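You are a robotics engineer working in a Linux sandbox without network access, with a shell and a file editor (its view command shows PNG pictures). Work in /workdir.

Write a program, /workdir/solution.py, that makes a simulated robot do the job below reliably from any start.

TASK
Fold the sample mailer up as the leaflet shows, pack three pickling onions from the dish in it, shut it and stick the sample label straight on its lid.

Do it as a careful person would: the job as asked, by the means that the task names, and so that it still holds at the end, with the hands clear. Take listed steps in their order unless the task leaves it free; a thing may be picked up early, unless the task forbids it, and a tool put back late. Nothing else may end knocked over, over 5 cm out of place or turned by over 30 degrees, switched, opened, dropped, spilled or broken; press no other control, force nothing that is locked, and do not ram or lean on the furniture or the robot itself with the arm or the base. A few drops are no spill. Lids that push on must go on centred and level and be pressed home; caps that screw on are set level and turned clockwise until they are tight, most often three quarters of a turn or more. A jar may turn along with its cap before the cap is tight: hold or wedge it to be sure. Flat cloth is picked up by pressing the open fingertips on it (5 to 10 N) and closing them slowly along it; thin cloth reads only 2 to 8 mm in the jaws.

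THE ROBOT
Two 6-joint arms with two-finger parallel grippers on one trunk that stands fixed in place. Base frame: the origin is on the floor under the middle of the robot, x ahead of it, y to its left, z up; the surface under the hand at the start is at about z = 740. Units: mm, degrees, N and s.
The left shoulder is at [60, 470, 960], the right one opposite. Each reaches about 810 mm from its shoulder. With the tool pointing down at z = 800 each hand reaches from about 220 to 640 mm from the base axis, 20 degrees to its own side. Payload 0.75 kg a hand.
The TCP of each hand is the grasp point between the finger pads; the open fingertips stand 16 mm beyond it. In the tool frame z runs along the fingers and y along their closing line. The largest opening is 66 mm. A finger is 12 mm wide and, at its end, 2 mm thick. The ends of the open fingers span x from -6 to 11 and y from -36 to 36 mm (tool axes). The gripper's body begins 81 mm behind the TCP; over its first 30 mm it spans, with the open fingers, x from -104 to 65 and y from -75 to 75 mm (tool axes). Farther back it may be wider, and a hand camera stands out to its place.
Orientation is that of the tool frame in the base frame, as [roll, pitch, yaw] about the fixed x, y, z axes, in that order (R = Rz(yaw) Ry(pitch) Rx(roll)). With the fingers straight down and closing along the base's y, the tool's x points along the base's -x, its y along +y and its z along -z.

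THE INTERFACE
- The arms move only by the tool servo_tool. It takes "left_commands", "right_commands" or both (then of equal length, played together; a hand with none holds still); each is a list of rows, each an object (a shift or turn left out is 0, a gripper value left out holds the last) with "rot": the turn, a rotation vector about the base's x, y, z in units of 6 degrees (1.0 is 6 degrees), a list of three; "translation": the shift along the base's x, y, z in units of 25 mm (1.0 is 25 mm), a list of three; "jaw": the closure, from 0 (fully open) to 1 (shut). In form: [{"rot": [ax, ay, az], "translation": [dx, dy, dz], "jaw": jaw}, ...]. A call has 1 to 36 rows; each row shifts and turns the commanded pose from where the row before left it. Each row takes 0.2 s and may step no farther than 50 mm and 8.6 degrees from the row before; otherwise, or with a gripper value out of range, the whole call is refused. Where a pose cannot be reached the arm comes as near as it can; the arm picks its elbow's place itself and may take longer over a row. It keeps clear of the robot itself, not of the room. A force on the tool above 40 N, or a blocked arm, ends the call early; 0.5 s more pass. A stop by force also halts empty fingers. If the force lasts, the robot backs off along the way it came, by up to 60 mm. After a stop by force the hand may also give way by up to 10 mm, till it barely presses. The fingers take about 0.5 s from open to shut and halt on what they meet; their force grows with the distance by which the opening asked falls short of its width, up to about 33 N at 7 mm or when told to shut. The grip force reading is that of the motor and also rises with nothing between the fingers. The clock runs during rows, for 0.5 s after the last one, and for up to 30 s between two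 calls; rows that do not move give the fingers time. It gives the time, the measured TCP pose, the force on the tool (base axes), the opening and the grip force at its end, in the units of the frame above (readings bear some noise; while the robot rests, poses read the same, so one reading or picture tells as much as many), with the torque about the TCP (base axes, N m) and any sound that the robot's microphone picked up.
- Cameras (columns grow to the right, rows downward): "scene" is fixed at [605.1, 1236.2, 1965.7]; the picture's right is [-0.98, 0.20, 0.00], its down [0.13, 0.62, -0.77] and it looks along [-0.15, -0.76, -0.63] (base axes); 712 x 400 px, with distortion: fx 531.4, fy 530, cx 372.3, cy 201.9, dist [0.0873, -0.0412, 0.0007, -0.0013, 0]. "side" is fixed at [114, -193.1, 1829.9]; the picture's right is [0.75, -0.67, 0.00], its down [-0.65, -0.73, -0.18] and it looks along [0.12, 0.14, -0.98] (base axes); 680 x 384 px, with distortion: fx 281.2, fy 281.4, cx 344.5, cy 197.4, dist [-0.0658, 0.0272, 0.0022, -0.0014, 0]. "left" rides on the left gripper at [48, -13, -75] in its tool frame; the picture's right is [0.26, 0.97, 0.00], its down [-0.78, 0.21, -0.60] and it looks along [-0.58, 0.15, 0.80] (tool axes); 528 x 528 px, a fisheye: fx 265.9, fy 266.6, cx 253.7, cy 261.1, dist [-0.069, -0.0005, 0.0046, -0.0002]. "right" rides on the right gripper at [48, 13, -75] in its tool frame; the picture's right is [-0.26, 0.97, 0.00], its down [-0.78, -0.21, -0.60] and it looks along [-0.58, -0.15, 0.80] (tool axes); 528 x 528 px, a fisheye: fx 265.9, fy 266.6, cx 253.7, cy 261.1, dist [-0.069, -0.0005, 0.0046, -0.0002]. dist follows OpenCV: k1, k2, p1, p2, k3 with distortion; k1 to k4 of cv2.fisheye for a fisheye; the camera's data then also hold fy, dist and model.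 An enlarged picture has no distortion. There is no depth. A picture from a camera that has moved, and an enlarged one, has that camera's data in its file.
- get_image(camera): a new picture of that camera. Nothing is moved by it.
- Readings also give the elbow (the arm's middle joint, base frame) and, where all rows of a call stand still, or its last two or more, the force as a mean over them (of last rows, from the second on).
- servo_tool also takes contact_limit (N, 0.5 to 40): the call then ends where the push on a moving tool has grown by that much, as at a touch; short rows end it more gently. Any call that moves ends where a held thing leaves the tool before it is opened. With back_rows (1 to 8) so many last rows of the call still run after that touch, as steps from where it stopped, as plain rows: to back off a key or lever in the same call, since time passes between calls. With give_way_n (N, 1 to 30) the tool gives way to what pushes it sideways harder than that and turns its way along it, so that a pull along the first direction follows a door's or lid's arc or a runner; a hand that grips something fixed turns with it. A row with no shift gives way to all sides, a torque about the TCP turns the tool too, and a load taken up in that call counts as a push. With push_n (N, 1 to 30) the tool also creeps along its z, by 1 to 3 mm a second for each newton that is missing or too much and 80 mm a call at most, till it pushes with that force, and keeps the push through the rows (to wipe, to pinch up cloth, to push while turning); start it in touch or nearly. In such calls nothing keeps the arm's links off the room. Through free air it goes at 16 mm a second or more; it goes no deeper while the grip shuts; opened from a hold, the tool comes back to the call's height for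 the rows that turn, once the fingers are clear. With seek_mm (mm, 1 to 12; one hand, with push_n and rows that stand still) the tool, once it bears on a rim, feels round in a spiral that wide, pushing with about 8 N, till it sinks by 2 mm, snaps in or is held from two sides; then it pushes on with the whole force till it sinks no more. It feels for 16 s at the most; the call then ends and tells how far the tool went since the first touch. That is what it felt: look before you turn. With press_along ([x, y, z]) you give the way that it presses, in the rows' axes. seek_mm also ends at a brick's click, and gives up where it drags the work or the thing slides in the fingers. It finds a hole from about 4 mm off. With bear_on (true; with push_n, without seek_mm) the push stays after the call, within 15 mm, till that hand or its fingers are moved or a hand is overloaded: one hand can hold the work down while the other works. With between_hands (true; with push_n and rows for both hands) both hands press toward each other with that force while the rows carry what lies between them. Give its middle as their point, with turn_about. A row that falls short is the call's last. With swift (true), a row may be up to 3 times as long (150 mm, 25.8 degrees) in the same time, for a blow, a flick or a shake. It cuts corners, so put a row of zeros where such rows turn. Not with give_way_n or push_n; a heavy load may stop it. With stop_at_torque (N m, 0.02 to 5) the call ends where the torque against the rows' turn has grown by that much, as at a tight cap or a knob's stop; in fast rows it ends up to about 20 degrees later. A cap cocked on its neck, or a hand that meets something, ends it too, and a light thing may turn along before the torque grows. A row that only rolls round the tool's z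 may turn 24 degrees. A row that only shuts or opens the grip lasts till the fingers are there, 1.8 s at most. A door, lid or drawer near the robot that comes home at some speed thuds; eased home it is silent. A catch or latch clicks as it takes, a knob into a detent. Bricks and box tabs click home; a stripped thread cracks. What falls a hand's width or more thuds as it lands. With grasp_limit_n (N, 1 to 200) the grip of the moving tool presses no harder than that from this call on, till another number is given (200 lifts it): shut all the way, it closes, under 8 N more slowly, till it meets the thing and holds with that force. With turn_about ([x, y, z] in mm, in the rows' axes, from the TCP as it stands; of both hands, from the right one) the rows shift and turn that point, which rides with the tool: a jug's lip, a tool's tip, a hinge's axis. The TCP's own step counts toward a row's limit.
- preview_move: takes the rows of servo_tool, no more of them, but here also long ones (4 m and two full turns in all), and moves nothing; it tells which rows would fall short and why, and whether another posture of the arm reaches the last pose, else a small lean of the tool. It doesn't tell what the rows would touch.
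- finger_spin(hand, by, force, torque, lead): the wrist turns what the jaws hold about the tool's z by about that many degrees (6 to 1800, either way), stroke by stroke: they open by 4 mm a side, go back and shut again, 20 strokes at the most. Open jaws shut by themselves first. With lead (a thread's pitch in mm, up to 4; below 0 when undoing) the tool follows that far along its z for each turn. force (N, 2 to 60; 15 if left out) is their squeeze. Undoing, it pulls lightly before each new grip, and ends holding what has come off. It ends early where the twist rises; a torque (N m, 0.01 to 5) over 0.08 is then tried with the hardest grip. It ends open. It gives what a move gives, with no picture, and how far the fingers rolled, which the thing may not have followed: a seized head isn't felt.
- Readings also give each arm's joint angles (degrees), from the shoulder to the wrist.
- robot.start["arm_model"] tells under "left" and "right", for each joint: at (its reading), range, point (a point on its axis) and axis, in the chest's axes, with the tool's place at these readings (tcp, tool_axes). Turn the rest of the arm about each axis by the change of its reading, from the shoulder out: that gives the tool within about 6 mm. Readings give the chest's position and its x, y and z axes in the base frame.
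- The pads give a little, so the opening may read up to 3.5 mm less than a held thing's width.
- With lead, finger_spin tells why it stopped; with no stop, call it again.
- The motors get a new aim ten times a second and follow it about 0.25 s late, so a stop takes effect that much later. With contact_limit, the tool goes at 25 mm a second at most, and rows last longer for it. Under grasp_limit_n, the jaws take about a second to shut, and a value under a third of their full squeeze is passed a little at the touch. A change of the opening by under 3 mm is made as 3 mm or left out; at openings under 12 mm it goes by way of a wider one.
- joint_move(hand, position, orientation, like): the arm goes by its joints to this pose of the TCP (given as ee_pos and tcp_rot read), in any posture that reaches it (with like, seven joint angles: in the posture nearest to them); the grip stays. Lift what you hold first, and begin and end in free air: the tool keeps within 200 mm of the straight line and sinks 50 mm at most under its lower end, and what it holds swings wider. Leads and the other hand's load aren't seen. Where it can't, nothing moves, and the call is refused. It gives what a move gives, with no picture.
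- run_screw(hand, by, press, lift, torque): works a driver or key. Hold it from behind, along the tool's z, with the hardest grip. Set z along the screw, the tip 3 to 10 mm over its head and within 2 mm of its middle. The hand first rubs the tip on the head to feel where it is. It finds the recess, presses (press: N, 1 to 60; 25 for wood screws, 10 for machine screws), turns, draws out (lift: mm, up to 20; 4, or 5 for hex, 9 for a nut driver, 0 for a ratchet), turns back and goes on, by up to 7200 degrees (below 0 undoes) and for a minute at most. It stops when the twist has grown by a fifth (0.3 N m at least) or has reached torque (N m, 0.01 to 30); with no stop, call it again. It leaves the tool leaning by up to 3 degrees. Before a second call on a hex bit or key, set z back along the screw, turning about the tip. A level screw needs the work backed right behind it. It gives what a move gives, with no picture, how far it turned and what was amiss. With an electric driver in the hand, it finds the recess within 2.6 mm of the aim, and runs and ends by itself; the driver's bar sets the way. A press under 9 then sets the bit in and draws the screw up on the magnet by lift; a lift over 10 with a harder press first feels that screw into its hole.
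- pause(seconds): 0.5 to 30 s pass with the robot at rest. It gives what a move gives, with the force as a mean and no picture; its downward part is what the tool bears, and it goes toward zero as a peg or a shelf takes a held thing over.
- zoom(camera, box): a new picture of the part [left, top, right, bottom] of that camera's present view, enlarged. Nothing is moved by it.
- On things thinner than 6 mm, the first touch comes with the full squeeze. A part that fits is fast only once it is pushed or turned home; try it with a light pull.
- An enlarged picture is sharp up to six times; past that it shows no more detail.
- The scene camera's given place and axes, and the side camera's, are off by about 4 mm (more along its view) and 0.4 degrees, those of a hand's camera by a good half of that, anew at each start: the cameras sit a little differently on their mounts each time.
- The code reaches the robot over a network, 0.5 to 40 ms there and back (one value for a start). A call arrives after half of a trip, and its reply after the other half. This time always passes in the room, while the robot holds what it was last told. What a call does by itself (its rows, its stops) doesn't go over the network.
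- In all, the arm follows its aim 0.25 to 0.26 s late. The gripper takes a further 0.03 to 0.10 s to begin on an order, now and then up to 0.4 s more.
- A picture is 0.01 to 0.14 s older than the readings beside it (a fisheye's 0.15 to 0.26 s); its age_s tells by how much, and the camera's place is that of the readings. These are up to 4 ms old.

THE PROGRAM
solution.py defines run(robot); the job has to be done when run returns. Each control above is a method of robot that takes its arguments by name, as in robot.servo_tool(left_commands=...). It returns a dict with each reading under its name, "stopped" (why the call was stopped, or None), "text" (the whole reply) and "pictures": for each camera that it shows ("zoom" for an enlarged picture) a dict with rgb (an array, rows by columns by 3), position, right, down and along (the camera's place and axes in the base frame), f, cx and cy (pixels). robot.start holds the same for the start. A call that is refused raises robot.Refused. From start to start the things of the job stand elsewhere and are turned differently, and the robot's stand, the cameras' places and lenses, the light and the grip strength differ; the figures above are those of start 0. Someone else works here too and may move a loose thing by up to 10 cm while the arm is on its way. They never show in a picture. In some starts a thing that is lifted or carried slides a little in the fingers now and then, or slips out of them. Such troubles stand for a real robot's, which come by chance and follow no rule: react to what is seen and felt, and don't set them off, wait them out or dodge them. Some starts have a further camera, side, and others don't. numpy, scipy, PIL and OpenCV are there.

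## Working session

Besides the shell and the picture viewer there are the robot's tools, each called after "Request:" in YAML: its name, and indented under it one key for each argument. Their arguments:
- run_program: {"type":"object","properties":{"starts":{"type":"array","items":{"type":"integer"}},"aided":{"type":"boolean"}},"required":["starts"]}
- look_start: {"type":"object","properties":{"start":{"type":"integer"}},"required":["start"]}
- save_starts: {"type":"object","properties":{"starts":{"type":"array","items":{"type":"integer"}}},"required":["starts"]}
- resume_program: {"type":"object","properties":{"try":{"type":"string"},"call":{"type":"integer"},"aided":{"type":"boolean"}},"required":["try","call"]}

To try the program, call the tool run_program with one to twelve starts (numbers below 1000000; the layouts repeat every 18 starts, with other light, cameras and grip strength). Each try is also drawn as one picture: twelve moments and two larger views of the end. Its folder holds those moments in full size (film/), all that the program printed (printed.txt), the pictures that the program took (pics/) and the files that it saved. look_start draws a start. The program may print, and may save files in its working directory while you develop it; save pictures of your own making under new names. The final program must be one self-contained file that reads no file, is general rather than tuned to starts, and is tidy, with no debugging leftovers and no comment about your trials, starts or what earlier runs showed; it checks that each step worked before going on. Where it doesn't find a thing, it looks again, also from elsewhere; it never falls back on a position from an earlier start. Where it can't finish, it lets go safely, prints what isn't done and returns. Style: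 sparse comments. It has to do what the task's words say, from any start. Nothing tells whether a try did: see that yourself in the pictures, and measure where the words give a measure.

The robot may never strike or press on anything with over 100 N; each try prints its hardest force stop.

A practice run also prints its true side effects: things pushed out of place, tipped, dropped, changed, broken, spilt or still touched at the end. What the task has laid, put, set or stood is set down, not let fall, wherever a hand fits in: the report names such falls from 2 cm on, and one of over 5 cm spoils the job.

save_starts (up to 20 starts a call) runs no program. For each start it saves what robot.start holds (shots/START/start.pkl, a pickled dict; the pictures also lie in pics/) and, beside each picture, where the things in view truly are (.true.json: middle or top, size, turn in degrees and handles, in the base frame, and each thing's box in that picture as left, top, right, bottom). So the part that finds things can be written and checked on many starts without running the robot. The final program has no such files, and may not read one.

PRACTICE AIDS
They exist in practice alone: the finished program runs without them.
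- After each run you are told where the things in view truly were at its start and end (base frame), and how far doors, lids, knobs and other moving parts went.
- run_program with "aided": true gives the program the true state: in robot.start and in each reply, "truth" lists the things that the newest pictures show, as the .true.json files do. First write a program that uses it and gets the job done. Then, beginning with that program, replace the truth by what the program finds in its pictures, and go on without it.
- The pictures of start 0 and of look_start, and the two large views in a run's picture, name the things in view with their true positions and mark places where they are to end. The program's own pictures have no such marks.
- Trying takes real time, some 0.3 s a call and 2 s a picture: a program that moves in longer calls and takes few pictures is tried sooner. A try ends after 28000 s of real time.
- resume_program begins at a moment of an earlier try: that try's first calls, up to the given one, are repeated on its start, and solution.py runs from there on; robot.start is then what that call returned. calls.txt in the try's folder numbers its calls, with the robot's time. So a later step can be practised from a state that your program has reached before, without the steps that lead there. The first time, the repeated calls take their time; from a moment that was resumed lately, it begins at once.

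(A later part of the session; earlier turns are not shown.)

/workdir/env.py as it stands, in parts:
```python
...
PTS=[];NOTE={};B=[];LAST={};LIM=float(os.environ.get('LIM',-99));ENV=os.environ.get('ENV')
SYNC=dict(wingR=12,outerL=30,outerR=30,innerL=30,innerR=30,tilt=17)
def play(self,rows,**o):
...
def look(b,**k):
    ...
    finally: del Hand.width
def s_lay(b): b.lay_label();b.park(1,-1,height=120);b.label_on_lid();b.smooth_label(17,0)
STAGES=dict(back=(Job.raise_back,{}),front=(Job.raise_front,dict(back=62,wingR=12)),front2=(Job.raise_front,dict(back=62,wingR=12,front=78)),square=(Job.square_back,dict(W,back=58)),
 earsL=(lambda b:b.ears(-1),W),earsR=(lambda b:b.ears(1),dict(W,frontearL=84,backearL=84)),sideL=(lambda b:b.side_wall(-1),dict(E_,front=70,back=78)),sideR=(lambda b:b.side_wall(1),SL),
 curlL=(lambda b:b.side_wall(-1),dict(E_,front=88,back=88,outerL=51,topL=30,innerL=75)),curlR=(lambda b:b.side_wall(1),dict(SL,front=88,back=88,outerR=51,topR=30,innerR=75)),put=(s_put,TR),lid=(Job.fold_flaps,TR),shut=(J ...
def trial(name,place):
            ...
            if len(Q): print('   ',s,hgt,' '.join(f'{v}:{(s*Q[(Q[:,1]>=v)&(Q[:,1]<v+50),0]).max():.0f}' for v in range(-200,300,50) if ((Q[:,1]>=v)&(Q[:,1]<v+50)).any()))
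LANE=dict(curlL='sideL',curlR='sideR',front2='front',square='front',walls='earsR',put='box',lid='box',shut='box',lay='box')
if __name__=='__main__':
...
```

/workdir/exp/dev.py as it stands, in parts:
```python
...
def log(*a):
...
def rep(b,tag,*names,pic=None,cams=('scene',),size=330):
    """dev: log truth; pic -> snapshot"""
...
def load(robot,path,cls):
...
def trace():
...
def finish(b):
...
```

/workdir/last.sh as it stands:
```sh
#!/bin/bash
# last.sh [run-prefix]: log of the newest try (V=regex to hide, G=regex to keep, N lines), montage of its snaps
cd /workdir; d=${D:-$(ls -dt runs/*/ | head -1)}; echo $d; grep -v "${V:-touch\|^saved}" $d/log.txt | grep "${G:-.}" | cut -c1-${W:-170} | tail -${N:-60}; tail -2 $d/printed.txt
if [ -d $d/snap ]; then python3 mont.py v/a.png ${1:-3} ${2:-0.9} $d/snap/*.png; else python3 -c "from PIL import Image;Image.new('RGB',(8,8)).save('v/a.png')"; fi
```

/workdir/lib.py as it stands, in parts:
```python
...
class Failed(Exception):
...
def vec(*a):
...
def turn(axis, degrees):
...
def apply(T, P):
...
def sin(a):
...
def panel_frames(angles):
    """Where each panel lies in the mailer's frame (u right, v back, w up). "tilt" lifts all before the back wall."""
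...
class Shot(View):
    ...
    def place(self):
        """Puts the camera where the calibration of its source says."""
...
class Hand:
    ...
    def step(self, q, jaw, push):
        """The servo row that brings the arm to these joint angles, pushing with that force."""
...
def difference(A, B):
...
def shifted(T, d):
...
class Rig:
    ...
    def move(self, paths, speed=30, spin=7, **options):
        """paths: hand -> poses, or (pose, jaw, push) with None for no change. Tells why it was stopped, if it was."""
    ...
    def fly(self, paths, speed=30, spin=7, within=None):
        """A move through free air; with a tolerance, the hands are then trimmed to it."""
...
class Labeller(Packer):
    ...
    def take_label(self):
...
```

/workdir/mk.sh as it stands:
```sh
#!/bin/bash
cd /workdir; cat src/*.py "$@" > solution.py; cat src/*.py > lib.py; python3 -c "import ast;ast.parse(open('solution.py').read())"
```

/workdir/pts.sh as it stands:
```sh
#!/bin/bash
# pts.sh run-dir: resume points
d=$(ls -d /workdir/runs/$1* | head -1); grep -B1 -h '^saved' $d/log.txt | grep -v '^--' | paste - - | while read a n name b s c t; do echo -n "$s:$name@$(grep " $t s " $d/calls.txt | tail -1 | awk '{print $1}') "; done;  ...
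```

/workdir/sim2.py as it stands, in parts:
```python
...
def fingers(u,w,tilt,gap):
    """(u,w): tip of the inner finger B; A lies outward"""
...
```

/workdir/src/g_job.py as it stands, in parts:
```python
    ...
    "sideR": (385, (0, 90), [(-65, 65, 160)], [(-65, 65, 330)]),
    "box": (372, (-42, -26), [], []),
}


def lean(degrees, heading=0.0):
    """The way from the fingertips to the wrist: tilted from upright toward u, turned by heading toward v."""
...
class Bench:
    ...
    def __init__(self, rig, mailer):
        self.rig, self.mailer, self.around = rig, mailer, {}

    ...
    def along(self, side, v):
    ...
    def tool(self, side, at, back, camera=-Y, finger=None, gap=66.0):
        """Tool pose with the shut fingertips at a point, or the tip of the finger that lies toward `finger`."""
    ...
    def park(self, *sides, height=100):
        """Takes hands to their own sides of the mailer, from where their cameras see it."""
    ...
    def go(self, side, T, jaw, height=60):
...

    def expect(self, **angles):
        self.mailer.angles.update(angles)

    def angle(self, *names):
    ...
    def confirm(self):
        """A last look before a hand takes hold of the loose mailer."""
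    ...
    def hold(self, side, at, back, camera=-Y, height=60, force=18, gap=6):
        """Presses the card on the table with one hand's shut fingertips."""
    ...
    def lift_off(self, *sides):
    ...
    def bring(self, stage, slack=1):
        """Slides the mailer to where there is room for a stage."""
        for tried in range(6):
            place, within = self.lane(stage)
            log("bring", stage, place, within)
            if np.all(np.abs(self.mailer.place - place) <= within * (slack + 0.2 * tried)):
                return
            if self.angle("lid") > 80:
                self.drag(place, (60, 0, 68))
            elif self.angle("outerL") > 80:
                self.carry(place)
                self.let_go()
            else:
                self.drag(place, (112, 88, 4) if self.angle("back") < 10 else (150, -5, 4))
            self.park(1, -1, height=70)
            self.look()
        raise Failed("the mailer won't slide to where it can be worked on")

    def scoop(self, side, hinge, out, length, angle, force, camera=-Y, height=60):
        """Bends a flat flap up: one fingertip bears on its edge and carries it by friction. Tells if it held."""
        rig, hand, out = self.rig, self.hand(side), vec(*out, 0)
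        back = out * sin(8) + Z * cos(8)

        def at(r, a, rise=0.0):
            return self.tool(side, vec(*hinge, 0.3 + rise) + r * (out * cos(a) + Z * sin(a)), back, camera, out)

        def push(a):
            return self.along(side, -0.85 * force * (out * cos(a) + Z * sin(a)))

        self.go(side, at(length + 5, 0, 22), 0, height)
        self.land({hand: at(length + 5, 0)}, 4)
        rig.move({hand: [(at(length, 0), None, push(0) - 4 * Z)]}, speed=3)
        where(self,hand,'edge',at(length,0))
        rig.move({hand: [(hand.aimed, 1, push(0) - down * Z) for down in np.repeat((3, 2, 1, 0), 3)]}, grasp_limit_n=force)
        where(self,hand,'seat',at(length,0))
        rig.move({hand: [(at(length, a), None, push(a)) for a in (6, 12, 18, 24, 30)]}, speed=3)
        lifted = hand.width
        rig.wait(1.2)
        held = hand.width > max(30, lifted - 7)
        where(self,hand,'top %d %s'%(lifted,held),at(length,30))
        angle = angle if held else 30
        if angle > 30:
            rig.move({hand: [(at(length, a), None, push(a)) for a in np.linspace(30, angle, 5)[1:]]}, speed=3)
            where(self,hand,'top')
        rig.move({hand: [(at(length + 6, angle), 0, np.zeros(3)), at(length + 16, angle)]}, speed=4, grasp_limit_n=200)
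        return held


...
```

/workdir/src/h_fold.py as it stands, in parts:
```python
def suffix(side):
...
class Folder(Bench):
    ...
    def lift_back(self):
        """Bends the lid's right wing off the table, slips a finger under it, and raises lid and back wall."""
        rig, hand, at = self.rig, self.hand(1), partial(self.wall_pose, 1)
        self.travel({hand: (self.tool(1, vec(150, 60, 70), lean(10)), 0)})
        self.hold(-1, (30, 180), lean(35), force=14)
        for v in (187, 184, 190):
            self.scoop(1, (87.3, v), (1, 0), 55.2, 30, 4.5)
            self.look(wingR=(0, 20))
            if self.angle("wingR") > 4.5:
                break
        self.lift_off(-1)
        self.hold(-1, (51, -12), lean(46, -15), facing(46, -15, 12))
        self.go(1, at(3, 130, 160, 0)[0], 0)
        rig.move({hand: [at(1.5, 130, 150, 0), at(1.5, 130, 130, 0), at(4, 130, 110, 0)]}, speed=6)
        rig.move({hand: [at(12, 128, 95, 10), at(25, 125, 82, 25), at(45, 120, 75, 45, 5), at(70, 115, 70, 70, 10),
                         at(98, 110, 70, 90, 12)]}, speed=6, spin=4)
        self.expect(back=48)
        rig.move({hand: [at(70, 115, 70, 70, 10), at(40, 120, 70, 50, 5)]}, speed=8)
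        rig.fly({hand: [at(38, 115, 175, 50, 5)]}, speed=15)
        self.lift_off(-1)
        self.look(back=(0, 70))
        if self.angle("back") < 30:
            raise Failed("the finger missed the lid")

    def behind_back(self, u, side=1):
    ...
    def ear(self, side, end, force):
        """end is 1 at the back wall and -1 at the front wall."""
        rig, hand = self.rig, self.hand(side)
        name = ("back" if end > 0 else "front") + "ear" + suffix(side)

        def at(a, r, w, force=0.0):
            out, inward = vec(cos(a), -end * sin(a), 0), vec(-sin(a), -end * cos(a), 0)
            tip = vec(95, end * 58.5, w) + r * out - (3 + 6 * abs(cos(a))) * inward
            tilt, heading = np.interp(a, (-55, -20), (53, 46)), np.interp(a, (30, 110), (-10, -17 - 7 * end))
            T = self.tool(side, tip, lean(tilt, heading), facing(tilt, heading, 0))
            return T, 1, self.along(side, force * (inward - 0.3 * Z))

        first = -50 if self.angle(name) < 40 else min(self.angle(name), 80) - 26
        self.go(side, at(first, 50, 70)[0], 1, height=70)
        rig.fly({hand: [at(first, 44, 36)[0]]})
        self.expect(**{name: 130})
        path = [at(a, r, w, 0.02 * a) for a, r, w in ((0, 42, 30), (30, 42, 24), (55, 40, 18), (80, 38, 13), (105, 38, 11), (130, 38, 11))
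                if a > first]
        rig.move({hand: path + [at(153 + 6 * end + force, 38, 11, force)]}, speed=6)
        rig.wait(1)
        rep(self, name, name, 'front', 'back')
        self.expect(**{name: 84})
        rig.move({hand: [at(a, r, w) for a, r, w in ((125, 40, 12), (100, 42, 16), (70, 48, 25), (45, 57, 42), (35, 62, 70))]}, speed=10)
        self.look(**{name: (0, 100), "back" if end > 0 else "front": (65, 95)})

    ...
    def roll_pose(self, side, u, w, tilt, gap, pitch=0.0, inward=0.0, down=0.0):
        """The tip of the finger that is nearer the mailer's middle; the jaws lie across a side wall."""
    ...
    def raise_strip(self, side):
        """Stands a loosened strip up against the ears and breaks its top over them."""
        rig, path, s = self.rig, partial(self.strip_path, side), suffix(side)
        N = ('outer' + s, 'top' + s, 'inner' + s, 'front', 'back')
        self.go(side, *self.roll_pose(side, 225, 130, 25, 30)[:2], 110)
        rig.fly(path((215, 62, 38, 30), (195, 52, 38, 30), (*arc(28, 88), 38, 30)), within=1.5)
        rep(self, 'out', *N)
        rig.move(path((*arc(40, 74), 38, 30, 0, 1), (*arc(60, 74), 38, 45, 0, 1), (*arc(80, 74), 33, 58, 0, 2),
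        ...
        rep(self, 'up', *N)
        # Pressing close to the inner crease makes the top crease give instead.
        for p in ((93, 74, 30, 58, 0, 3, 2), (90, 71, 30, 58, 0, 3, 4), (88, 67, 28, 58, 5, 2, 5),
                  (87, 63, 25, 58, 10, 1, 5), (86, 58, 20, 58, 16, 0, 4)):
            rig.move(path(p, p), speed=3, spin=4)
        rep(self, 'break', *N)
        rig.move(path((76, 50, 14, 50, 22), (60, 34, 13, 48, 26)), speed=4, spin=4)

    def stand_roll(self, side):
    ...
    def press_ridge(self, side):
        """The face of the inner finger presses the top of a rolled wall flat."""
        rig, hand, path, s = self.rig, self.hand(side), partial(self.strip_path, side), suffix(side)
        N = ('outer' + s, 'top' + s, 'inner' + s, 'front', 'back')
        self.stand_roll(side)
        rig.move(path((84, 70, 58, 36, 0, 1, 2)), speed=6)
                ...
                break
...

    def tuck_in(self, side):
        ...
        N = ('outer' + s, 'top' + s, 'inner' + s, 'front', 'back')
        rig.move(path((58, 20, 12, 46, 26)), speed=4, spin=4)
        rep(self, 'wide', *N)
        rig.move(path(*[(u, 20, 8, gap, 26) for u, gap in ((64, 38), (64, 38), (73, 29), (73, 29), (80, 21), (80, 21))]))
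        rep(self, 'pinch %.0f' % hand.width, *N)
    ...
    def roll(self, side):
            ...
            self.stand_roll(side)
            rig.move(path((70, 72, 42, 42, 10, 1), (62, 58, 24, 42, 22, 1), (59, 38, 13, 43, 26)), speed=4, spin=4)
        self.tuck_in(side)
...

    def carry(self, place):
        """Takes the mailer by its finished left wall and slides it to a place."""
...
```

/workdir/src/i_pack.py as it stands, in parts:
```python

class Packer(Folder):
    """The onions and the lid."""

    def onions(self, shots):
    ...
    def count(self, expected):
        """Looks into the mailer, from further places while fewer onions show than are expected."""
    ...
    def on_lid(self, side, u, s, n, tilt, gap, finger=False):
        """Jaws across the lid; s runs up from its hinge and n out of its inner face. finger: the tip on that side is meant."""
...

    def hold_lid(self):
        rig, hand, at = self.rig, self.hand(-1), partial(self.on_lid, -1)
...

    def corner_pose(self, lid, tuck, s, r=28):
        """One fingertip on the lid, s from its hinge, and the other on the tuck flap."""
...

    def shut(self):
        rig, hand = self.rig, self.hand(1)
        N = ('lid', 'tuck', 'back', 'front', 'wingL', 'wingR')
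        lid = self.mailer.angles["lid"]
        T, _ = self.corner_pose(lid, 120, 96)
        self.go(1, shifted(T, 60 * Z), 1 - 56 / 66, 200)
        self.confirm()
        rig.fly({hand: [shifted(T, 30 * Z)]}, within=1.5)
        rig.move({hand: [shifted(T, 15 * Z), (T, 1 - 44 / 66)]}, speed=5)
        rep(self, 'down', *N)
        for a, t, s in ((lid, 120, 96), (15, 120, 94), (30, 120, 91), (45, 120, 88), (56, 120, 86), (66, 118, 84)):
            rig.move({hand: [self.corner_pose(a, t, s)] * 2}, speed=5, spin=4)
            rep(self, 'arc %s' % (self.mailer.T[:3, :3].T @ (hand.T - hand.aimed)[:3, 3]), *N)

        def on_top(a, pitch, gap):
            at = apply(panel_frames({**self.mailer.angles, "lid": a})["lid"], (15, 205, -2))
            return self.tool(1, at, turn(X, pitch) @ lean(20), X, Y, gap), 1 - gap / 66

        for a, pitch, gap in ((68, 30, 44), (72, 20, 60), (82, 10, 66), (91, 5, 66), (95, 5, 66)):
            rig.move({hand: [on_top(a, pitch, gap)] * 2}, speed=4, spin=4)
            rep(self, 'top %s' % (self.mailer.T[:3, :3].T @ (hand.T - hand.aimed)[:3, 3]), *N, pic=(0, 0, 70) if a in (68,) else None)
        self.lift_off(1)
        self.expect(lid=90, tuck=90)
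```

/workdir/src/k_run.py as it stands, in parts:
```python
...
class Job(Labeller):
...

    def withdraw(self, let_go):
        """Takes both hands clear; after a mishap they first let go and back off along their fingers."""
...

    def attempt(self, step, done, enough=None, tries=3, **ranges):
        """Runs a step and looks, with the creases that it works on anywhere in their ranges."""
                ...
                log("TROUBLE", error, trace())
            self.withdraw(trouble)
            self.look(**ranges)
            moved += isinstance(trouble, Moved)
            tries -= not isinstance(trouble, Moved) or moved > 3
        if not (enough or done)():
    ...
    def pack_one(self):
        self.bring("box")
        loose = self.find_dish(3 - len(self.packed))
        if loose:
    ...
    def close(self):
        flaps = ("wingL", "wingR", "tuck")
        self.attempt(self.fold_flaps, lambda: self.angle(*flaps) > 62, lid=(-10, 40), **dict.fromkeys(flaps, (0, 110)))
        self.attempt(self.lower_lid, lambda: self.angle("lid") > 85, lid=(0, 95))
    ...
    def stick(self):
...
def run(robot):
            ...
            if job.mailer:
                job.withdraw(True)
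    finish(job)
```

View /workdir/v/a.png

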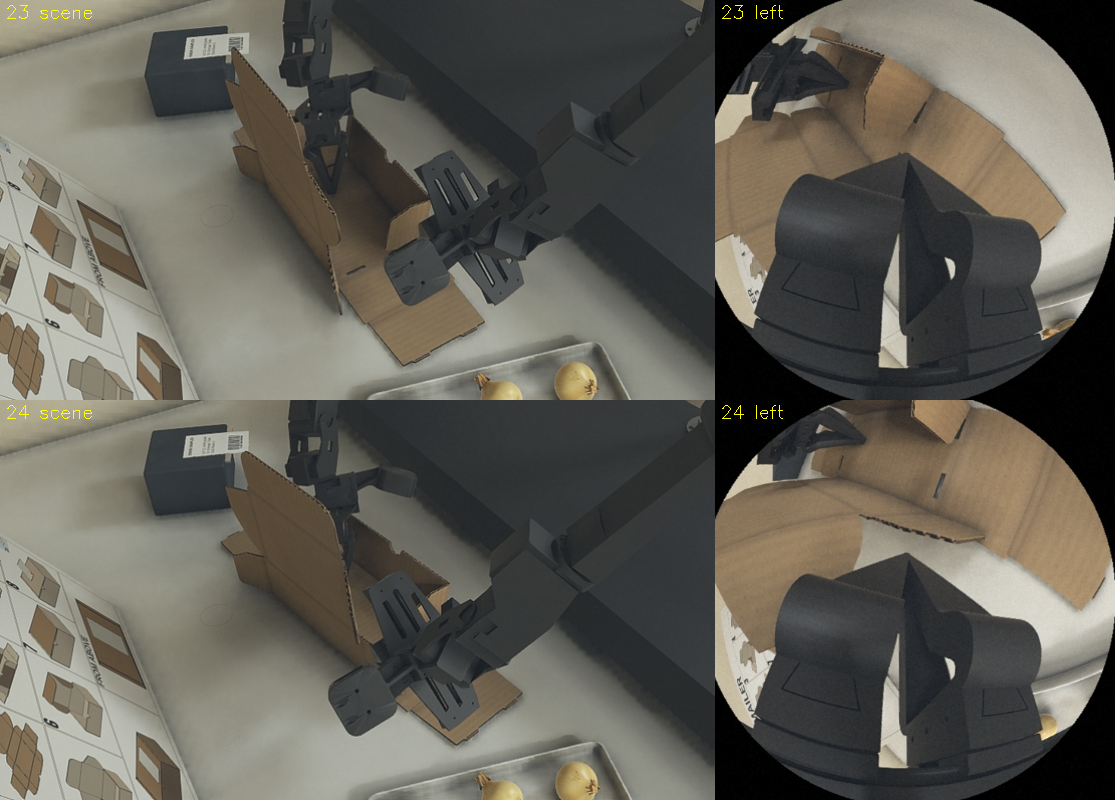

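```bash
cd /workdir && cp -r src src_ctx8 && python3 - <<'E'
import re
def sub(f,a,b):
    s=open(f).read();assert s.count(a)==1,(f,a,s.count(a));open(f,'w').write(s.replace(a,b))
f='src/h_fold.py'
sub(f,'''        self.hold(-1, (30, 180), lean(35), force=14)
        for v in (187, 184, 190):
            self.scoop(1, (87.3, v), (1, 0), 55.2, 30, 4.5)
            self.look(wingR=(0, 20))
            if self.angle("wingR") > 4.5:
                break
        self.lift_off(-1)
''','''        if self.angle("wingR") < 4.5:
            self.hold(-1, (30, 180), lean(35), force=14)
            for v in (187, 184, 190):
                self.scoop(1, (87.3, v), (1, 0), 55.2, 30, 4.5)
                self.look(wingR=(0, 20))
                if self.angle("wingR") > 4.5:
                    break
            self.lift_off(-1)
''')
sub(f,'''                         at(98, 110, 70, 90, 12)]}, speed=6, spin=4)
        self.expect(back=48)
        rig.move({hand: [at(70, 115, 70, 70, 10), at(40, 120, 70, 50, 5)]}, speed=8)
        rig.fly({hand: [at(38, 115, 175, 50, 5)]}, speed=15)
        self.lift_off(-1)
        self.look(back=(0, 70))
        if self.angle("back") < 30:
            raise Failed("the finger missed the lid")
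''','''                         at(98, 110, 70, 90, 12), at(110, 102, 70, 94, 14, 57, 1)]}, speed=6, spin=4)
        rep(self, 'first', 'back', 'lid', 'wingL', 'wingR')
        self.expect(back=48)
        rig.move({hand: [at(70, 115, 70, 70, 10), at(40, 120, 70, 50, 5)]}, speed=8)
        rig.fly({hand: [at(38, 115, 175, 50, 5)]}, speed=15)
        self.look(back=(0, 70))
        if self.angle("back") < 30:
            raise Failed("the finger missed the lid")
        self.lift_off(-1)
''')
sub(f,'''np.interp(a, (-55, -20), (53, 46))''','''np.interp(a, (-50, -20, 30, 60), (55, 50, 50, 46))''')
sub(f,'''((0, 42, 30), (30, 42, 24), (55, 40, 18),''','''((0, 42, 37), (30, 42, 31), (55, 40, 19),''')
sub(f,'''at(first, 44, 36)[0]''','''at(first, 44, 41)[0]''')
sub(f,'''        # Pressing close to the inner crease makes the top crease give instead.
        for p in ((93, 74, 30, 58, 0, 3, 2), (90, 71, 30, 58, 0, 3, 4), (88, 67, 28, 58, 5, 2, 5),
                  (87, 63, 25, 58, 10, 1, 5), (86, 58, 20, 58, 16, 0, 4)):
            rig.move(path(p, p), speed=3, spin=4)
        rep(self, 'break', *N)
        rig.move(path((76, 50, 14, 50, 22), (60, 34, 13, 48, 26)), speed=4, spin=4)
''','''        # Pressing close to the inner crease makes the top crease give instead; too close, and neither gives.
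        for inward in np.arange(3) * 3 + (2 if side > 0 else 0):
            for u, *rest in ((93, 74, 30, 58, 0, 3, 2), (90, 71, 30, 58, 0, 3, 4), (88, 67, 28, 58, 5, 2, 5),
                             (87, 63, 25, 58, 10, 1, 5), (86, 58, 20, 58, 16, 0, 4)):
                rig.move(path(*[(u - inward, *rest)] * 2), speed=3, spin=4)
                rep(self, '   brk %s' % (self.mailer.T[:3, :3].T @ (hand.T - hand.aimed)[:3, 3]), *N)
                if (hand.T - hand.aimed)[2, 3] > 6:
                    break
            else:
                rep(self, 'break', *N)
                return self.work(path((76, 50, 14, 50, 22), (60, 34, 13, 48, 26)), speed=4, spin=4)
            rig.move(path((95 - inward, 79, 30, 58, 0, 2), (91 - inward, 77, 30, 58, 0, 3)), speed=4, spin=4)
        raise Failed("the top of a side wall won't bend")
''')
sub(f,'''        rig, path, s = self.rig, partial(self.strip_path, side), suffix(side)
        N = ('outer' + s, 'top' + s, 'inner' + s, 'front', 'back')
        self.go(side, *self.roll_pose(side, 225''','''        rig, hand, path, s = self.rig, self.hand(side), partial(self.strip_path, side), suffix(side)
        N = ('outer' + s, 'top' + s, 'inner' + s, 'front', 'back')
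        self.go(side, *self.roll_pose(side, 225''')
sub(f,'''        rig.move(path((58, 20, 12, 46, 26)), speed=4, spin=4)''','''        self.work(path((58, 20, 12, 46, 26)), speed=4, spin=4)''')
sub(f,'''        rig.move(path(*[(u, 20, 8, gap, 26)''','''        self.work(path(*[(u, 20, 8, gap, 26)''')
sub(f,'''            rig.move(path((70, 72, 42, 42, 10, 1)''','''            self.work(path((70, 72, 42, 42, 10, 1)''')
f='src/g_job.py'
sub(f,'''            rig.move({hand: [(at(length, a), None, push(a)) for a in np.linspace(30, angle, 5)[1:]]}, speed=3)''',
'''            rig.move({hand: [(at(length, a), None, 0.55 * push(a)) for a in np.linspace(30, angle, 5)]}, speed=3, grasp_limit_n=0.55 * force)''')
sub(f,'''    def expect(self, **angles):''','''    def work(self, paths, **options):
        """A move against the card that must not jam."""
        if stopped := self.rig.move(paths, **options):
            raise Failed(f"a hand jammed on the card: {stopped}")

    def expect(self, **angles):''')
f='src/i_pack.py'
s=open(f).read()
a=s.index('    def hold_lid(self):');b=s.index('    def corner_pose(')
s=s[:a]+'''    def over_wing(self, side):
        """Open jaws on either side of a wing: clear of it, and at the lid."""
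        n = 27 * sin(self.angle("wing" + suffix(side)))
        return self.on_lid(side, 170, 100, n, 75, 66), self.on_lid(side, 70, 72, n, 75, 66)

    def hold_lid(self, side):
        hand, (clear, near) = self.hand(side), self.over_wing(side)
        self.go(side, *clear)
        self.confirm()
        self.rig.fly({hand: [near]}, speed=15, within=1.5)
        self.rig.move({hand: [self.on_lid(side, 70, 72, 0, 75, 0)] * 4}, grasp_limit_n=200)

    def flap_path(self, side, flap):
        """One finger sweeps a flap of the lid round to its inner face while the other passes behind the lid."""
        hinge, out, tilt, behind, force, _ = flap
        steps = (75, behind, 0), (38, behind, 0), (40, 10, 1), (36, 32, 1), (26, 42, 0.8), (8, 46, 0.4), (-14, 42, 0), (-30, 31, 0)
        return [(*self.on_lid(side, *hinge + d * out, n, tilt, 66, True), self.along(side, -force * push * Y)) for d, n, push in steps]

    def crease_flap(self, side, flap):
        """Ends with the flap squeezed toward the lid."""
        rig, hand, holder, path = self.rig, self.hand(side), self.hand(-side), self.flap_path(side, flap)
        hinge, out, tilt, _, _, gap = flap
        self.go(side, *path[0][:2])
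        rig.fly({hand: [path[1]]}, speed=15)
        for T, jaw, push in path[2:]:
            self.work({hand: [(T, jaw, push)], holder: [(holder.aimed, None, -push)]}, speed=6)
            rep(self, 'swept %s %s' % tuple(self.mailer.T[:3, :3].T @ (h.T - h.aimed)[:3, 3] for h in rig.hands), 'wingL', 'wingR', 'tuck', 'lid')
        steps = (-2, 52), (2, 38), (gap / 2 + 2, gap + 12), *[(gap / 2, gap)] * 4
        self.work({hand: [self.on_lid(side, *hinge - 36 * out, n, tilt, g) for n, g in steps]}, speed=4, grasp_limit_n=15)
        rep(self, 'squeezed %.1f' % hand.width, 'wingL', 'wingR', 'tuck', 'lid', 'back')

    def leave_flap(self, side, flap):
        hand, (hinge, out, tilt, *_) = self.hand(side), flap
        back = [step[:2] for step in self.flap_path(side, flap)[:3:-1]] + [self.on_lid(side, *hinge + 75 * out, 36, tilt, 66, True)]
        self.rig.move({hand: [(hand.aimed, 0)] * 2 + back}, speed=8, grasp_limit_n=200)
        rep(self, 'left', 'wingL', 'wingR', 'tuck', 'lid', 'back')

    def fold_wing(self, side):
        """Ends with the wing pinched flat on the lid, which the jaws feel as two layers of card."""
        for _ in range(3):
            self.crease_flap(side, WING)
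            if 4.5 < self.hand(side).width < 12:
                return self.expect(**{"wing" + suffix(side): 170})
            self.leave_flap(side, WING)
            self.look(**{"wing" + suffix(side): (-40, 110)})
        raise Failed("a wing of the lid won't fold")

    def crease_lid(self):
        """One hand holds the lid while the other folds the tuck flap and its own wing; then they swap."""
        side = 1 if self.angle("wingL") < max(45, self.angle("wingR")) else -1
        self.hold_lid(-side)
        for _ in range(3):
            if self.angle("tuck") < FLAP:
                self.crease_flap(side, TUCK)
                self.leave_flap(side, TUCK)
                self.expect(tuck=78)
                self.look(tuck=(0, 110))
        self.fold_wing(side)
        clear, near = self.over_wing(-side)
        self.rig.move({self.hand(-side): [near] * 3 + [clear]}, speed=12)
        self.fold_wing(-side)
        self.expect(wingR=95, wingL=95)
        self.leave_flap(-side, WING)
        self.leave_flap(side, WING)

'''+s[b:]
s=s.replace('''

class Packer(Folder):''','''
# Flaps of the lid: a point on the crease, the way out, the hand's tilt, its start behind the lid, its push, its last opening.
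TUCK = (vec(22, 109.8), vec(0, 1), 30, -20, 2.5, 22)
WING = (vec(87.3, 60), vec(1, 0), 60, -34, 1.2, 0)
FLAP = 62


class Packer(Folder):''',1)
open(f,'w').write(s)
f='src/k_run.py'
sub(f,'''lambda: self.angle(*flaps) > 62, lid=(-10, 40), **dict.fromkeys(flaps, (0, 110)))''','''lambda: self.angle(*flaps) >= FLAP, lid=(-10, 40), **dict.fromkeys(flaps, (-30, 110)))''')
E
cat > exp/e37.py <<'E'

_run=run
def run(robot):
    if robot.start['time']<1: return _run(robot)
    import glob
    t=robot.start['time']
    for p in glob.glob('/workdir/runs/1[12-9]*/s*.pkl'):
        log0=open(os.path.dirname(p)+'/log.txt').read()
        if 'saved %s t %s\n'%(os.path.basename(p)[:-4],round(t,1)) in log0 and np.abs(pickle.load(open(p,'rb'))['src']['left']['read'][:3,3]-robot.start['left_ee_pos']).max()<1: break
    else: raise Exception('no pkl for %s'%t)
    job=load(robot,p,Job);log(p)
    try: experiment(job)
    except Failed as e: log('GAVE UP',e,trace())
    finish(job)
def experiment(job):
    job.close();job.stick();job.withdraw(False)
E
./mk.sh exp/dev.py exp/e37.py && sed -i 's/SYNC=dict(wingR=12,/SYNC=dict(back=45,tuck=78,wingR=12,/' env.py && sed -i 's/^def s_lay/def s_lid(b):\n    Hand.width=property(lambda s:7,lambda s,v:0)\n    try: b.fold_flaps()\n    finally: del Hand.width\ndef s_lay/; s/lid=(Job.fold_flaps,TR)/lid=(s_lid,TR),lid2=(s_lid,dict(TR,tuck=78,wingL=92,wingR=20))/; s/LANE=dict(/LANE=dict(lid2="box",/' env.py && LIM=6 python3 env.py mid back earsL earsR lid lid2 2>&1 | cut -c1-220; python3 env.py corners back earsL earsR lid lid2
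```

```text
  ! crease_back r:rail-wingR -2
back 16/16
  ! ear l:lump-wingL 5
earsL 19/19
  ! ear r:lump-wingR 3
earsR 19/20
  ! crease_lid>crease_flap>work r:rail-tuck -1
  ! crease_lid>crease_flap>work r:rail-tuck -6
lid 99/48
lid2 99/48
back    15/13       -1/6        Xlift_backL 18/7        15/24       -1/20       35/25       Xlift_backR
earsL   25/15       0/10        45/16       14/10       25/27       0/24        45/27       14/23      
earsR   0/26        25/28       14/25       45/28       0/12        25/17       14/12       45/17      
lid     89/50       86/42       99/51       99/44       88/48       86/44       99/49       Xfold_flapR
lid2    89/50       86/42       99/51       99/44       88/48       86/44       99/49       99/46      
```

```bash
cd /workdir && cat src_ctx8/*.py exp/dev.py > solution.py && LIM=12 python3 env.py mid earsL earsR 2>&1 | cut -c1-220; python3 env.py corners back earsL; ./mk.sh exp/dev.py exp/e37.py; LIM=12 python3 env.py mid earsL earsR 2>&1 | cut -c1-220
```

```text
  ! steady>hold>land r:rail-frontearR 6
  ! ear l:lump-wingL 10
  ! ear l:rail-wingL 6
  ! ear l:cam-frontearL 8, l:lump-wingL 5
earsL 20/19
  ! steady>hold>land l:cam-lid 11
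  ! ear r:lump-wingR 9
  ! ear r:rail-wingR 11
  ! ear r:rail-wingR 7, r:lump-wingR 3
earsR 20/20
back    15/13       -1/6        Xlift_backL 18/7        15/24       -1/20       35/25       Xlift_backR
earsL   25/15       -2/10       45/16       15/10       25/27       -2/24       45/27       15/23      
  ! steady>hold>land r:rail-frontearR 6
  ! ear l:lump-wingL 10
  ! ear l:cam-frontearL 8, l:lump-wingL 5
earsL 19/19
  ! steady>hold>land l:cam-lid 11
  ! ear r:lump-wingR 9
  ! ear r:rail-wingR 7, r:lump-wingR 3
earsR 19/20
```

```bash
cd /workdir && python3 - <<'E'
def sub(f,a,b):
    s=open(f).read();assert s.count(a)==1,(f,a,s.count(a));open(f,'w').write(s.replace(a,b))
sub('src/g_job.py','''        self.rig, self.mailer, self.around = rig, mailer, {}''','''        self.rig, self.mailer, self.around, self.slack = rig, mailer, {}, 1.0''')
sub('src/g_job.py','''within * (slack + 0.2 * tried))''','''within * (slack * self.slack + 0.2 * tried))''')
sub('src/k_run.py','''            moved += isinstance(trouble, Moved)
''','''            self.slack = 0.3 if isinstance(trouble, OutOfReach) else 1.0
            moved += isinstance(trouble, Moved)
''')
E
./mk.sh exp/dev.py exp/e37.py; ./pts.sh 119_start88
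```

```text
s1:raise_back@41 s2:raise_front@154 s3:raise_front@227 s4:square_back@267 s5:earsL@301 s6:earsR@369 s7:side_wallL@433 s8:side_wallR@551 s9:pack_one@640 s10:pack_one@678 s11:pack_one@714 s12:fold_flaps@750 s13:fold_flaps@800 s14:fold_flaps@851 
```

Request:
resume_program:
  try: "119_start88"
  call: 750
  aided: true

```text
start 88: the program ran to its end; ended at 1114 s after 116 calls; force stops 8, the hardest at 51 N; side effects: ship box flap is still touched; picture: runs/120_start88/film.png
truly, at the start (base frame, mm): sample mailer middle [251.0, -28.0, 741.0], turned -77.0 degrees; pickling onion middle [300.0, 266.0, 763.0], turned 99.0 degrees; sample mailer inside top [255.0, -27.0, 743.0], turned -77.0 degrees; pickling onion middle [374.0, 282.0, 765.0], turned 99.0 degrees; pickling onion middle [450.0, 288.0, 764.0], turned 99.0 degrees; sample label middle [319.0, -439.0, 815.0], turned -66.0 degrees; dish middle [375.0, 277.0, 749.0], turned 99.0 degrees; sample mailer left lid wing middle [397.0, 121.0, 741.0], turned to 0.0 degrees (shut 90.0, open 0.0); sample mailer left back ear middle [308.0, 109.0, 741.0], turned to 0.0 degrees (shut 90.0, open 0.0); sample mailer back wall middle [338.0, -7.0, 741.0], turned to -0.0 degrees (shut 90.0, open 0.0); sample mailer left inner wall middle [204.0, 169.0, 741.0], turned to 0.0 degrees (shut 90.0, open 0.0); sample mailer left wall top middle [212.0, 134.0, 741.0], turned to 0.0 degrees (shut 90.0, open 0.0); sample mailer left outer wall middle [220.0, 99.0, 741.0], turned to -0.0 degrees (shut 90.0, open 0.0); sample mailer right outer wall middle [281.0, -155.0, 741.0], turned to -0.0 degrees (shut 90.0, open 0.0); sample mailer right back ear middle [364.0, -124.0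, 741.0], turned to 0.0 degrees (shut 90.0, open 0.0); sample mailer front wall middle [165.0, -49.0, 741.0], turned to 0.0 degrees (shut 90.0, open 0.0)
truly, at the end (base frame, mm): sample mailer middle [405.0, -212.0, 742.0], turned -144.0 degrees; pickling onion middle [467.0, -188.0, 762.0], turned -49.0 degrees; sample mailer inside top [407.0, -215.0, 743.0], turned -144.0 degrees; pickling onion middle [396.0, -260.0, 761.0], turned -63.0 degrees; pickling onion middle [390.0, -185.0, 763.0], turned -51.0 degrees; sample label middle [319.0, -439.0, 815.0], turned -66.0 degrees; sample mailer tuck flap middle [397.0, -201.0, 902.0], turned to 80.1 degrees (shut 90.0, open 0.0); sample mailer lid middle [425.0, -240.0, 858.0], turned to 20.6 degrees (shut 90.0, open 0.0); sample mailer right lid wing middle [346.0, -270.0, 849.0], turned to 103.1 degrees (shut 90.0, open 0.0); sample mailer right wall top middle [328.0, -268.0, 807.0], turned to 87.2 degrees (shut 90.0, open 0.0); sample mailer left lid wing middle [489.0, -168.0, 849.0], turned to 72.0 degrees (shut 90.0, open 0.0); dish middle [375.0, 277.0, 749.0], turned 99.0 degrees; sample mailer front wall middle [372.0, -166.0, 774.0], turned to 89.6 degrees (shut 90.0, open 0.0); sample mailer right inner wall middle [331.0, -266.0, 775.0], turned to 92.2 degrees (shut 90.0, open 0.0); sample mailer right front ear middle [309.0, -242.0, 773.0], turned to 89.5 degrees (shut 90.0, open 0.0); sample mailer right outer wall middle [325.0, -270.0, 774.0], turned to 89.6 degrees (shut 90.0, open 0.0)
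truly, parts that move: sample mailer left lid wing turns from 90 (shut) to 0 (open) degrees: 0 at the start, 0 to 172 on the way, 72 at the end; sample mailer left back ear turns from 90 (shut) to 0 (open) degrees: 0 at the start, -46.1 to 161.4 on the way, 89.5 at the end; sample mailer back wall turns from 90 (shut) to 0 (open) degrees: -0 at the start, -0 to 91.7 on the way, 91.2 at the end; sample mailer left inner wall turns from 90 (shut) to 0 (open) degrees: 0 at the start, 0 to 108.3 on the way, 91.5 at the end; sample mailer left wall top turns from 90 (shut) to 0 (open) degrees: 0 at the start, -0.8 to 99.2 on the way, 95 at the end; sample mailer left outer wall turns from 90 (shut) to 0 (open) degrees: -0 at the start, -0.1 to 90.6 on the way, 89.6 at the end; sample mailer right outer wall turns from 90 (shut) to 0 (open) degrees: -0 at the start, -0.8 to 90.4 on the way, 89.6 at the end; sample mailer right back ear turns from 90 (shut) to 0 (open) degrees: 0 at the start, -46.1 to 161.2 on the way, 89.5 at the end
```

```bash
cd /workdir; V="touch\|^saved\|^    \|^bring" N=90 W=190 ./last.sh 3 0.9
```

```text
runs/120_start88/
/workdir/runs/119_start88/s12.pkl
== 13 fold_flaps
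look1 confirm [372 -36 -91] err [ 4.1 -1.   0.5] sup 358 topR=75/87 topL=-0/88 backearL=84/90 frontearL=83/90
swept [2.  0.4 1.2] [1.9 2.7 0.3] w0 w-1 t12 l2 at [370, -34, -94] 
swept [ 4.7 -2.5  1.5] [3.9 5.3 1.1] w0 w-1 t22 l3 at [368, -35, -96] 
swept [ 5.1 -3.4  0.7] [4.5 9.2 8.8] w0 w-1 t26 l5 at [369, -35, -96] 
swept [ 4.9 -3.2  0.7] [1.5 3.6 5.3] w0 w-1 t64 l5 at [369, -35, -96] 
swept [ 3.7 -1.5  1. ] [0.6 3.4 4.8] w0 w-1 t108 l3 at [370, -35, -95] 
swept [1.3 1.1 1. ] [-4.3 -3.6  2.1] w0 w-1 t130 l-0 at [372, -36, -91] 
squeezed 23.2 w0 w-1 t150 l-0 b90 at [371, -36, -92] 
left w0 w-1 t77 l-1 b90 at [373, -36, -91] 
look2 crease_lid [377 -37 -90] err [ 4.1 -0.9  0.9] sup 384 tuck=76/77~1 topL=-0/88 backearL=84/90
swept [0.8 1.6 1.2] [ 1.3 -0.2  0.3] w0 w14 t77 l-1 at [370, -33, -93] 
swept [2.  0.4 1.2] [3.5 2.5 0.3] w0 w23 t77 l-1 at [365, -32, -96] 
swept [2.  0.4 1.1] [6.2 4.3 0.4] w0 w39 t77 l-1 at [365, -32, -96] 
swept [1.6 0.8 1.1] [ 6.2  3.7 -0.4] w0 w70 t77 l-1 at [366, -32, -95] 
swept [0.4 2.7 1. ] [ 1.5  0.  -0.1] w0 w112 t77 l-1 at [372, -34, -92] 
swept [0.3 2.9 1. ] [ 1.5  0.1 -1. ] w0 w137 t77 l-1 at [373, -35, -91] 
squeezed 7.0 w0 w172 t77 l-1 b90 at [372, -35, -91] 
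swept [-2.8  2.6  1. ] [-0.9 -0.1  1. ] w18 w172 t77 l-1 at [375, -36, -89] 
swept [-5.8  7.   0.7] [-2.3 -1.   1.1] w27 w172 t77 l-1 at [371, -37, -87] 
swept [-6.3  6.9  0.5] [-1.6 -0.6  1.2] w48 w172 t77 l-1 at [371, -38, -87] 
swept [-4.9  3.3 -1.8] [1.5 1.9 1. ] w80 w172 t77 l-1 at [375, -39, -89] 
swept [-3.6  1.3 -1. ] [1.9 2.  0.8] w111 w172 t77 l-1 at [376, -37, -91] 
swept [-2.5  0.5 -1.3] [1.9 2.1 0.7] w134 w172 t77 l-1 at [377, -37, -92] 
squeezed 7.5 w172 w172 t77 l-1 b90 at [376, -33, -92] 
left w92 w172 t77 l-1 b90 at [376, -33, -93] 
left w91 w104 t77 l-1 b90 at [377, -32, -92] 
look3 attempt [381 -33 -92] err [ 4.4 -0.6  0.4] sup 325 lid=-1/nan~3 tuck=76/nan~2 topR=75/87 wingR=103/104~8 topL=-0/88 wingL=95/91~5
== 14 lower_lid
look4 confirm [383 -33 -92] err [ 3.9 -0.4  0.6] sup 264 topL=-0/88 backearL=84/90 frontearL=82/90
look5 bring [372 -32 -90] err [ 3.3 -1.4  0.8] sup 391 topR=75/87 frontearR=95/90 topL=-0/88 frontearL=82/90 wingL=95/72
look6 confirm [373 -33 -90] err [ 4.4 -1.6  0.9] sup 428 topR=75/87 topL=-0/88 wingL=95/72
down l1 t111 b90 f90 w72 w103 at [369, -31, -91] 
arc [-1.6 -1.3  0.8] l5 t115 b90 f90 w72 w103 at [375, -32, -89] 
arc [1.6 3.8 4.2] l13 t115 b91 f90 w72 w103 at [373, -34, -90] 
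arc [ 2.1 10.1 12. ] l21 t115 b91 f90 w72 w103 at [372, -34, -90] 
arc [ 3.1 23.5 32. ] l22 t115 b91 f90 w72 w103 at [371, -34, -90] 
STOP stopped in row 4 (right hand): the force on the tool passed its limit 
arc [-0.2 -0.2  0.2] l21 t115 b91 f90 w72 w103 at [371, -31, -91] 
STOP stopped in row 14 (right hand): the force on the tool passed its limit
arc [0.2 0.3 0.4] l21 t115 b91 f90 w71 w103 at [371, -29, -91] 
STOP stopped in row 14 (right hand): the force on the tool passed its limit
top [0.2 0.1 0.3] l21 t82 b91 f90 w72 w103 at [373, -27, -91] 
STOP stopped in row 14 (right hand): the force on the tool passed its limit
top [0.  0.4 0.4] l21 t78 b91 f90 w72 w103 at [373, -23, -91] 
STOP stopped in row 14 (right hand): the force on the tool passed its limit
top [ 0.3 -0.2  0.1] l20 t77 b91 f90 w72 w103 at [373, -19, -91] 
STOP stopped in row 14 (right hand): the force on the tool passed its limit
top [ 0.4 -0.1 -0.2] l20 t77 b91 f90 w72 w103 at [374, -19, -91] 
STOP stopped in row 12 (right hand): the force on the tool passed its limit
top [ 0.1 -0.2  0.1] l21 t77 b91 f90 w72 w103 at [374, -18, -91] 
STOP stopped in row 13 (right hand): the force on the tool passed its limit
GAVE UP a hand met something on its way: stopped in row 13 (right hand): the force on the tool passed its limit at 40 N (the readings are from after the stop); the commanded pose is now the 
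TIMES 183 cpu 8 {'servo_tool': (85, 162), 'zoom': (13, 7), 'get_image': (12, 8)}
END t 1114.0
  label end [ 0.3 -0.2 -0.1] 65.9 [(array([406.5, -53.4,  75. ]), 24, 0, [814.0, 816.0])] 
{'at': (374.0, -18.0, 741.0, -91.0, 0), 'tilt': 0, 'wingL': 72.0, 'topL': 95.0, 'wingR': 103.1, 'backearL': 89.5, 'outerL': 89.6, 'innerL': 91.5, 'topR': 87.2, 'frontearL': 89.5, 'tuck': 77.
```

```bash
cd /workdir && cat > t3.py <<'E'
import sys
sys.argv=['x']
from env import *
for name in ('shut','lay','lid','put'):
    print(name)
    for x in (350,372,390,405):
        print(x,' '.join(f'{trial(name,(x,y,-90+a)):11}' for y in(-70,-34,0) for a in(-8,8)),flush=True)
E
timeout 550 python3 t3.py
```

```text
shut
350 23/23       32/12       23/27       32/15       23/31       32/19      
372 37/23       46/11       37/27       46/14       37/31       46/18      
390 48/23       58/10       48/26       58/14       48/30       XshutR     
405 61/22       70/10       61/26       XshutR      61/30       XshutR     
lay
350 1/18        1/23        1/22        1/25        1/25        1/27       
372 12/20       13/25       12/23       13/27       12/26       13/29      
390 24/21       24/27       24/24       24/29       24/28       24/31      
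405 Xlay_labelL 36/29       32/26       36/30       32/29       36/33      
lid
350 60/46       53/36       57/45       54/39       56/42       Xfold_flapR
372 79/48       74/37       77/46       Xfold_flapR 76/43       Xfold_flapR
390 98/50       Xfold_flapR 97/47       Xfold_flapR 96/44       Xfold_flapR
405 99/51       Xfold_flapR 99/48       Xfold_flapR Xfold_flapR Xfold_flapR
put
350 23/38       XputL       23/33       23/43       23/29       23/38      
372 XputL       XputL       43/34       43/43       43/30       43/38      
390 XputL       XputL       59/35       59/43       59/30       59/38      
405 XputL       XputL       66/35       XputL       66/31       63/39      
```

```bash
cd /workdir && python3 - <<'E'
def sub(f,a,b):
    s=open(f).read();assert s.count(a)==1,(f,a,s.count(a));open(f,'w').write(s.replace(a,b))
f='src/h_fold.py'
s=open(f).read()
a=s.index('    def carry(self, place):')
s=s[:a]+'''    def handle(self, w, gap):
        """The left hand at the finished left wall or, once a wing stands over that, at the front wall."""
        if self.angle("wingL") < 45:
            return self.roll_pose(-1, 94 - gap / 2, w, 0, gap, 26)[:2]
        return self.tool(-1, vec(45, -56.5 - (w - 30) / 3, w + 18), turn(X, 20) @ Z, X), 1 - gap / 66

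    def carry(self, place):
        """Pinches a wall and slides the mailer to a place."""
        rig, hand = self.rig, self.hand(-1)
        self.go(-1, *self.handle(90, 40), 110)
        self.confirm()
        rig.fly({hand: [self.handle(30, 40)]}, within=1.5)
        rig.move({hand: [self.handle(30, 4)] * 5}, grasp_limit_n=15)
        self.slide(place)

    def slide(self, place):
        self.mailer.place = place
        self.rig.fly({self.hand(-1): [self.handle(30, 4)]}, speed=15, within=1.5)

    def let_go(self):
        rig, hand = self.rig, self.hand(-1)
        rig.move({hand: [(hand.aimed, None, np.zeros(3))] + [self.handle(30, 40)] * 3}, grasp_limit_n=200)
        rig.fly({hand: [self.handle(95, 40)]})
'''
open(f,'w').write(s)
sub('src/g_job.py','''    "box": (372, (-42, -26), [], []),
''','''    "box": (372, (-42, -26), [], []),
    "shut": (380, (-44, -24), [], []),
''')
f='src/k_run.py'
sub(f,'''        self.bring("box")
        self.shut()''','''        self.bring("shut", 1.5)
        self.shut()''')
sub(f,'''        self.bring("box")
        self.take_label()''','''        self.bring("shut", 1.5)
        self.take_label()''')
s=open(f).read()
a=s.index('    def withdraw(');b=s.index('    def attempt(')
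s=s[:a]+'''    def back_off(self):
        """Both hands let go and draw back along their fingers."""
        for hand in self.rig.hands:
            jaw, T = max(0, 1 - (hand.width + 16) / 66), hand.T
            with suppress(OutOfReach):
                self.rig.move({hand: [(T, jaw, np.zeros(3))] * 3 + [shifted(T, 10 * Z - 45 * T[:3, 2])]}, speed=8, grasp_limit_n=200)

    def withdraw(self, trouble=None, **ranges):
        """Takes both hands clear; after a mishap they first back off and look."""
        for _ in range(3):
            try:
                if trouble:
                    self.back_off()
                    self.look(**ranges)
                elif pushing := [-hand.side for hand in self.rig.hands if hand.push.any()]:
                    self.lift_off(*pushing)
                return self.park(1, -1)
            except Failed as error:
                trouble = error
                log("TROUBLE in withdraw", error, trace())
        raise trouble

'''+s[b:]
s=s.replace("self.withdraw(trouble)\n","self.withdraw(trouble, **ranges)\n").replace("job.withdraw(False)","job.withdraw()").replace("job.withdraw(True)","job.withdraw(error)")
open(f,'w').write(s)
f='src/i_pack.py'
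s=open(f).read()
a=s.index('    def shut(self):')
s=s[:a]+'''    def shut(self):
        """Pinches the tuck flap in toward the lid, swings both down till the flap is behind the front wall, and presses the lid home."""
        rig, hand, lid = self.rig, self.hand(1), self.angle("lid")
        N = ('lid', 'tuck', 'back', 'front', 'wingL', 'wingR')

        def on_top(a, pitch, gap):
            at = apply(panel_frames({**self.mailer.angles, "lid": a})["lid"], (15, 205, -2))
            return self.tool(1, at, turn(X, pitch) @ lean(20), X, Y, gap), 1 - gap / 66

        T, _ = self.corner_pose(lid, 120, 96)
        self.go(1, shifted(T, 60 * Z), 1 - 56 / 66, 200)
        self.confirm()
        rig.fly({hand: [shifted(T, 30 * Z)]}, within=1.5)
        self.work({hand: [shifted(T, 15 * Z), (T, 1 - 44 / 66)]}, speed=5)
        rep(self, 'down', *N)
        steps = [(a, self.corner_pose(a, t, s)) for a, t, s in
                 ((lid, 120, 96), (15, 120, 94), (30, 120, 91), (45, 120, 88), (56, 120, 86), (66, 118, 84)) if a >= lid]
        steps += [(p[0], on_top(*p)) for p in ((68, 30, 44), (72, 20, 60), (82, 10, 66), (91, 5, 66), (95, 5, 66))]
        for a, step in steps:
            self.work({hand: [step] * 2}, speed=4, spin=4)
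            rep(self, 'arc %d %s' % (a, self.mailer.T[:3, :3].T @ (hand.T - hand.aimed)[:3, 3]), *N)
            if np.linalg.norm(difference(hand.T, hand.aimed)[:3]) > 25:
                raise Failed("the lid is blocked")
            self.expect(lid=min(a, 90))
        self.lift_off(1)
        self.expect(tuck=90)
'''
open(f,'w').write(s)
E
sed -i 's/job.withdraw(False)/job.withdraw()/' exp/e37.py; sed -i 's/b.withdraw(False)/b.withdraw()/' env.py; sed -i "s/^STAGES=dict(/STAGES=dict(carryF=(lambda b:(b.carry(b.mailer.place),b.let_go()),FL),/; s/LANE=dict(/LANE=dict(carryF='box',/; s/shut='box',lay='box'/lay='shut'/" env.py; ./mk.sh exp/dev.py exp/e37.py; LIM=10 python3 env.py mid carryF shut lay | cut -c1-200; python3 env.py corners carryF shut lay
```

```text
carryF 25/53
shut 46/20
  ! cross hands 4
lay 20/25
carryF  18/52       17/56       33/52       30/57       18/48       17/53       33/48       30/53      
shut    38/22       42/16       51/22       55/15       38/25       42/19       51/25       55/19      
lay     12/22       12/24       24/24       24/26       12/25       12/26       24/26       24/28      
```

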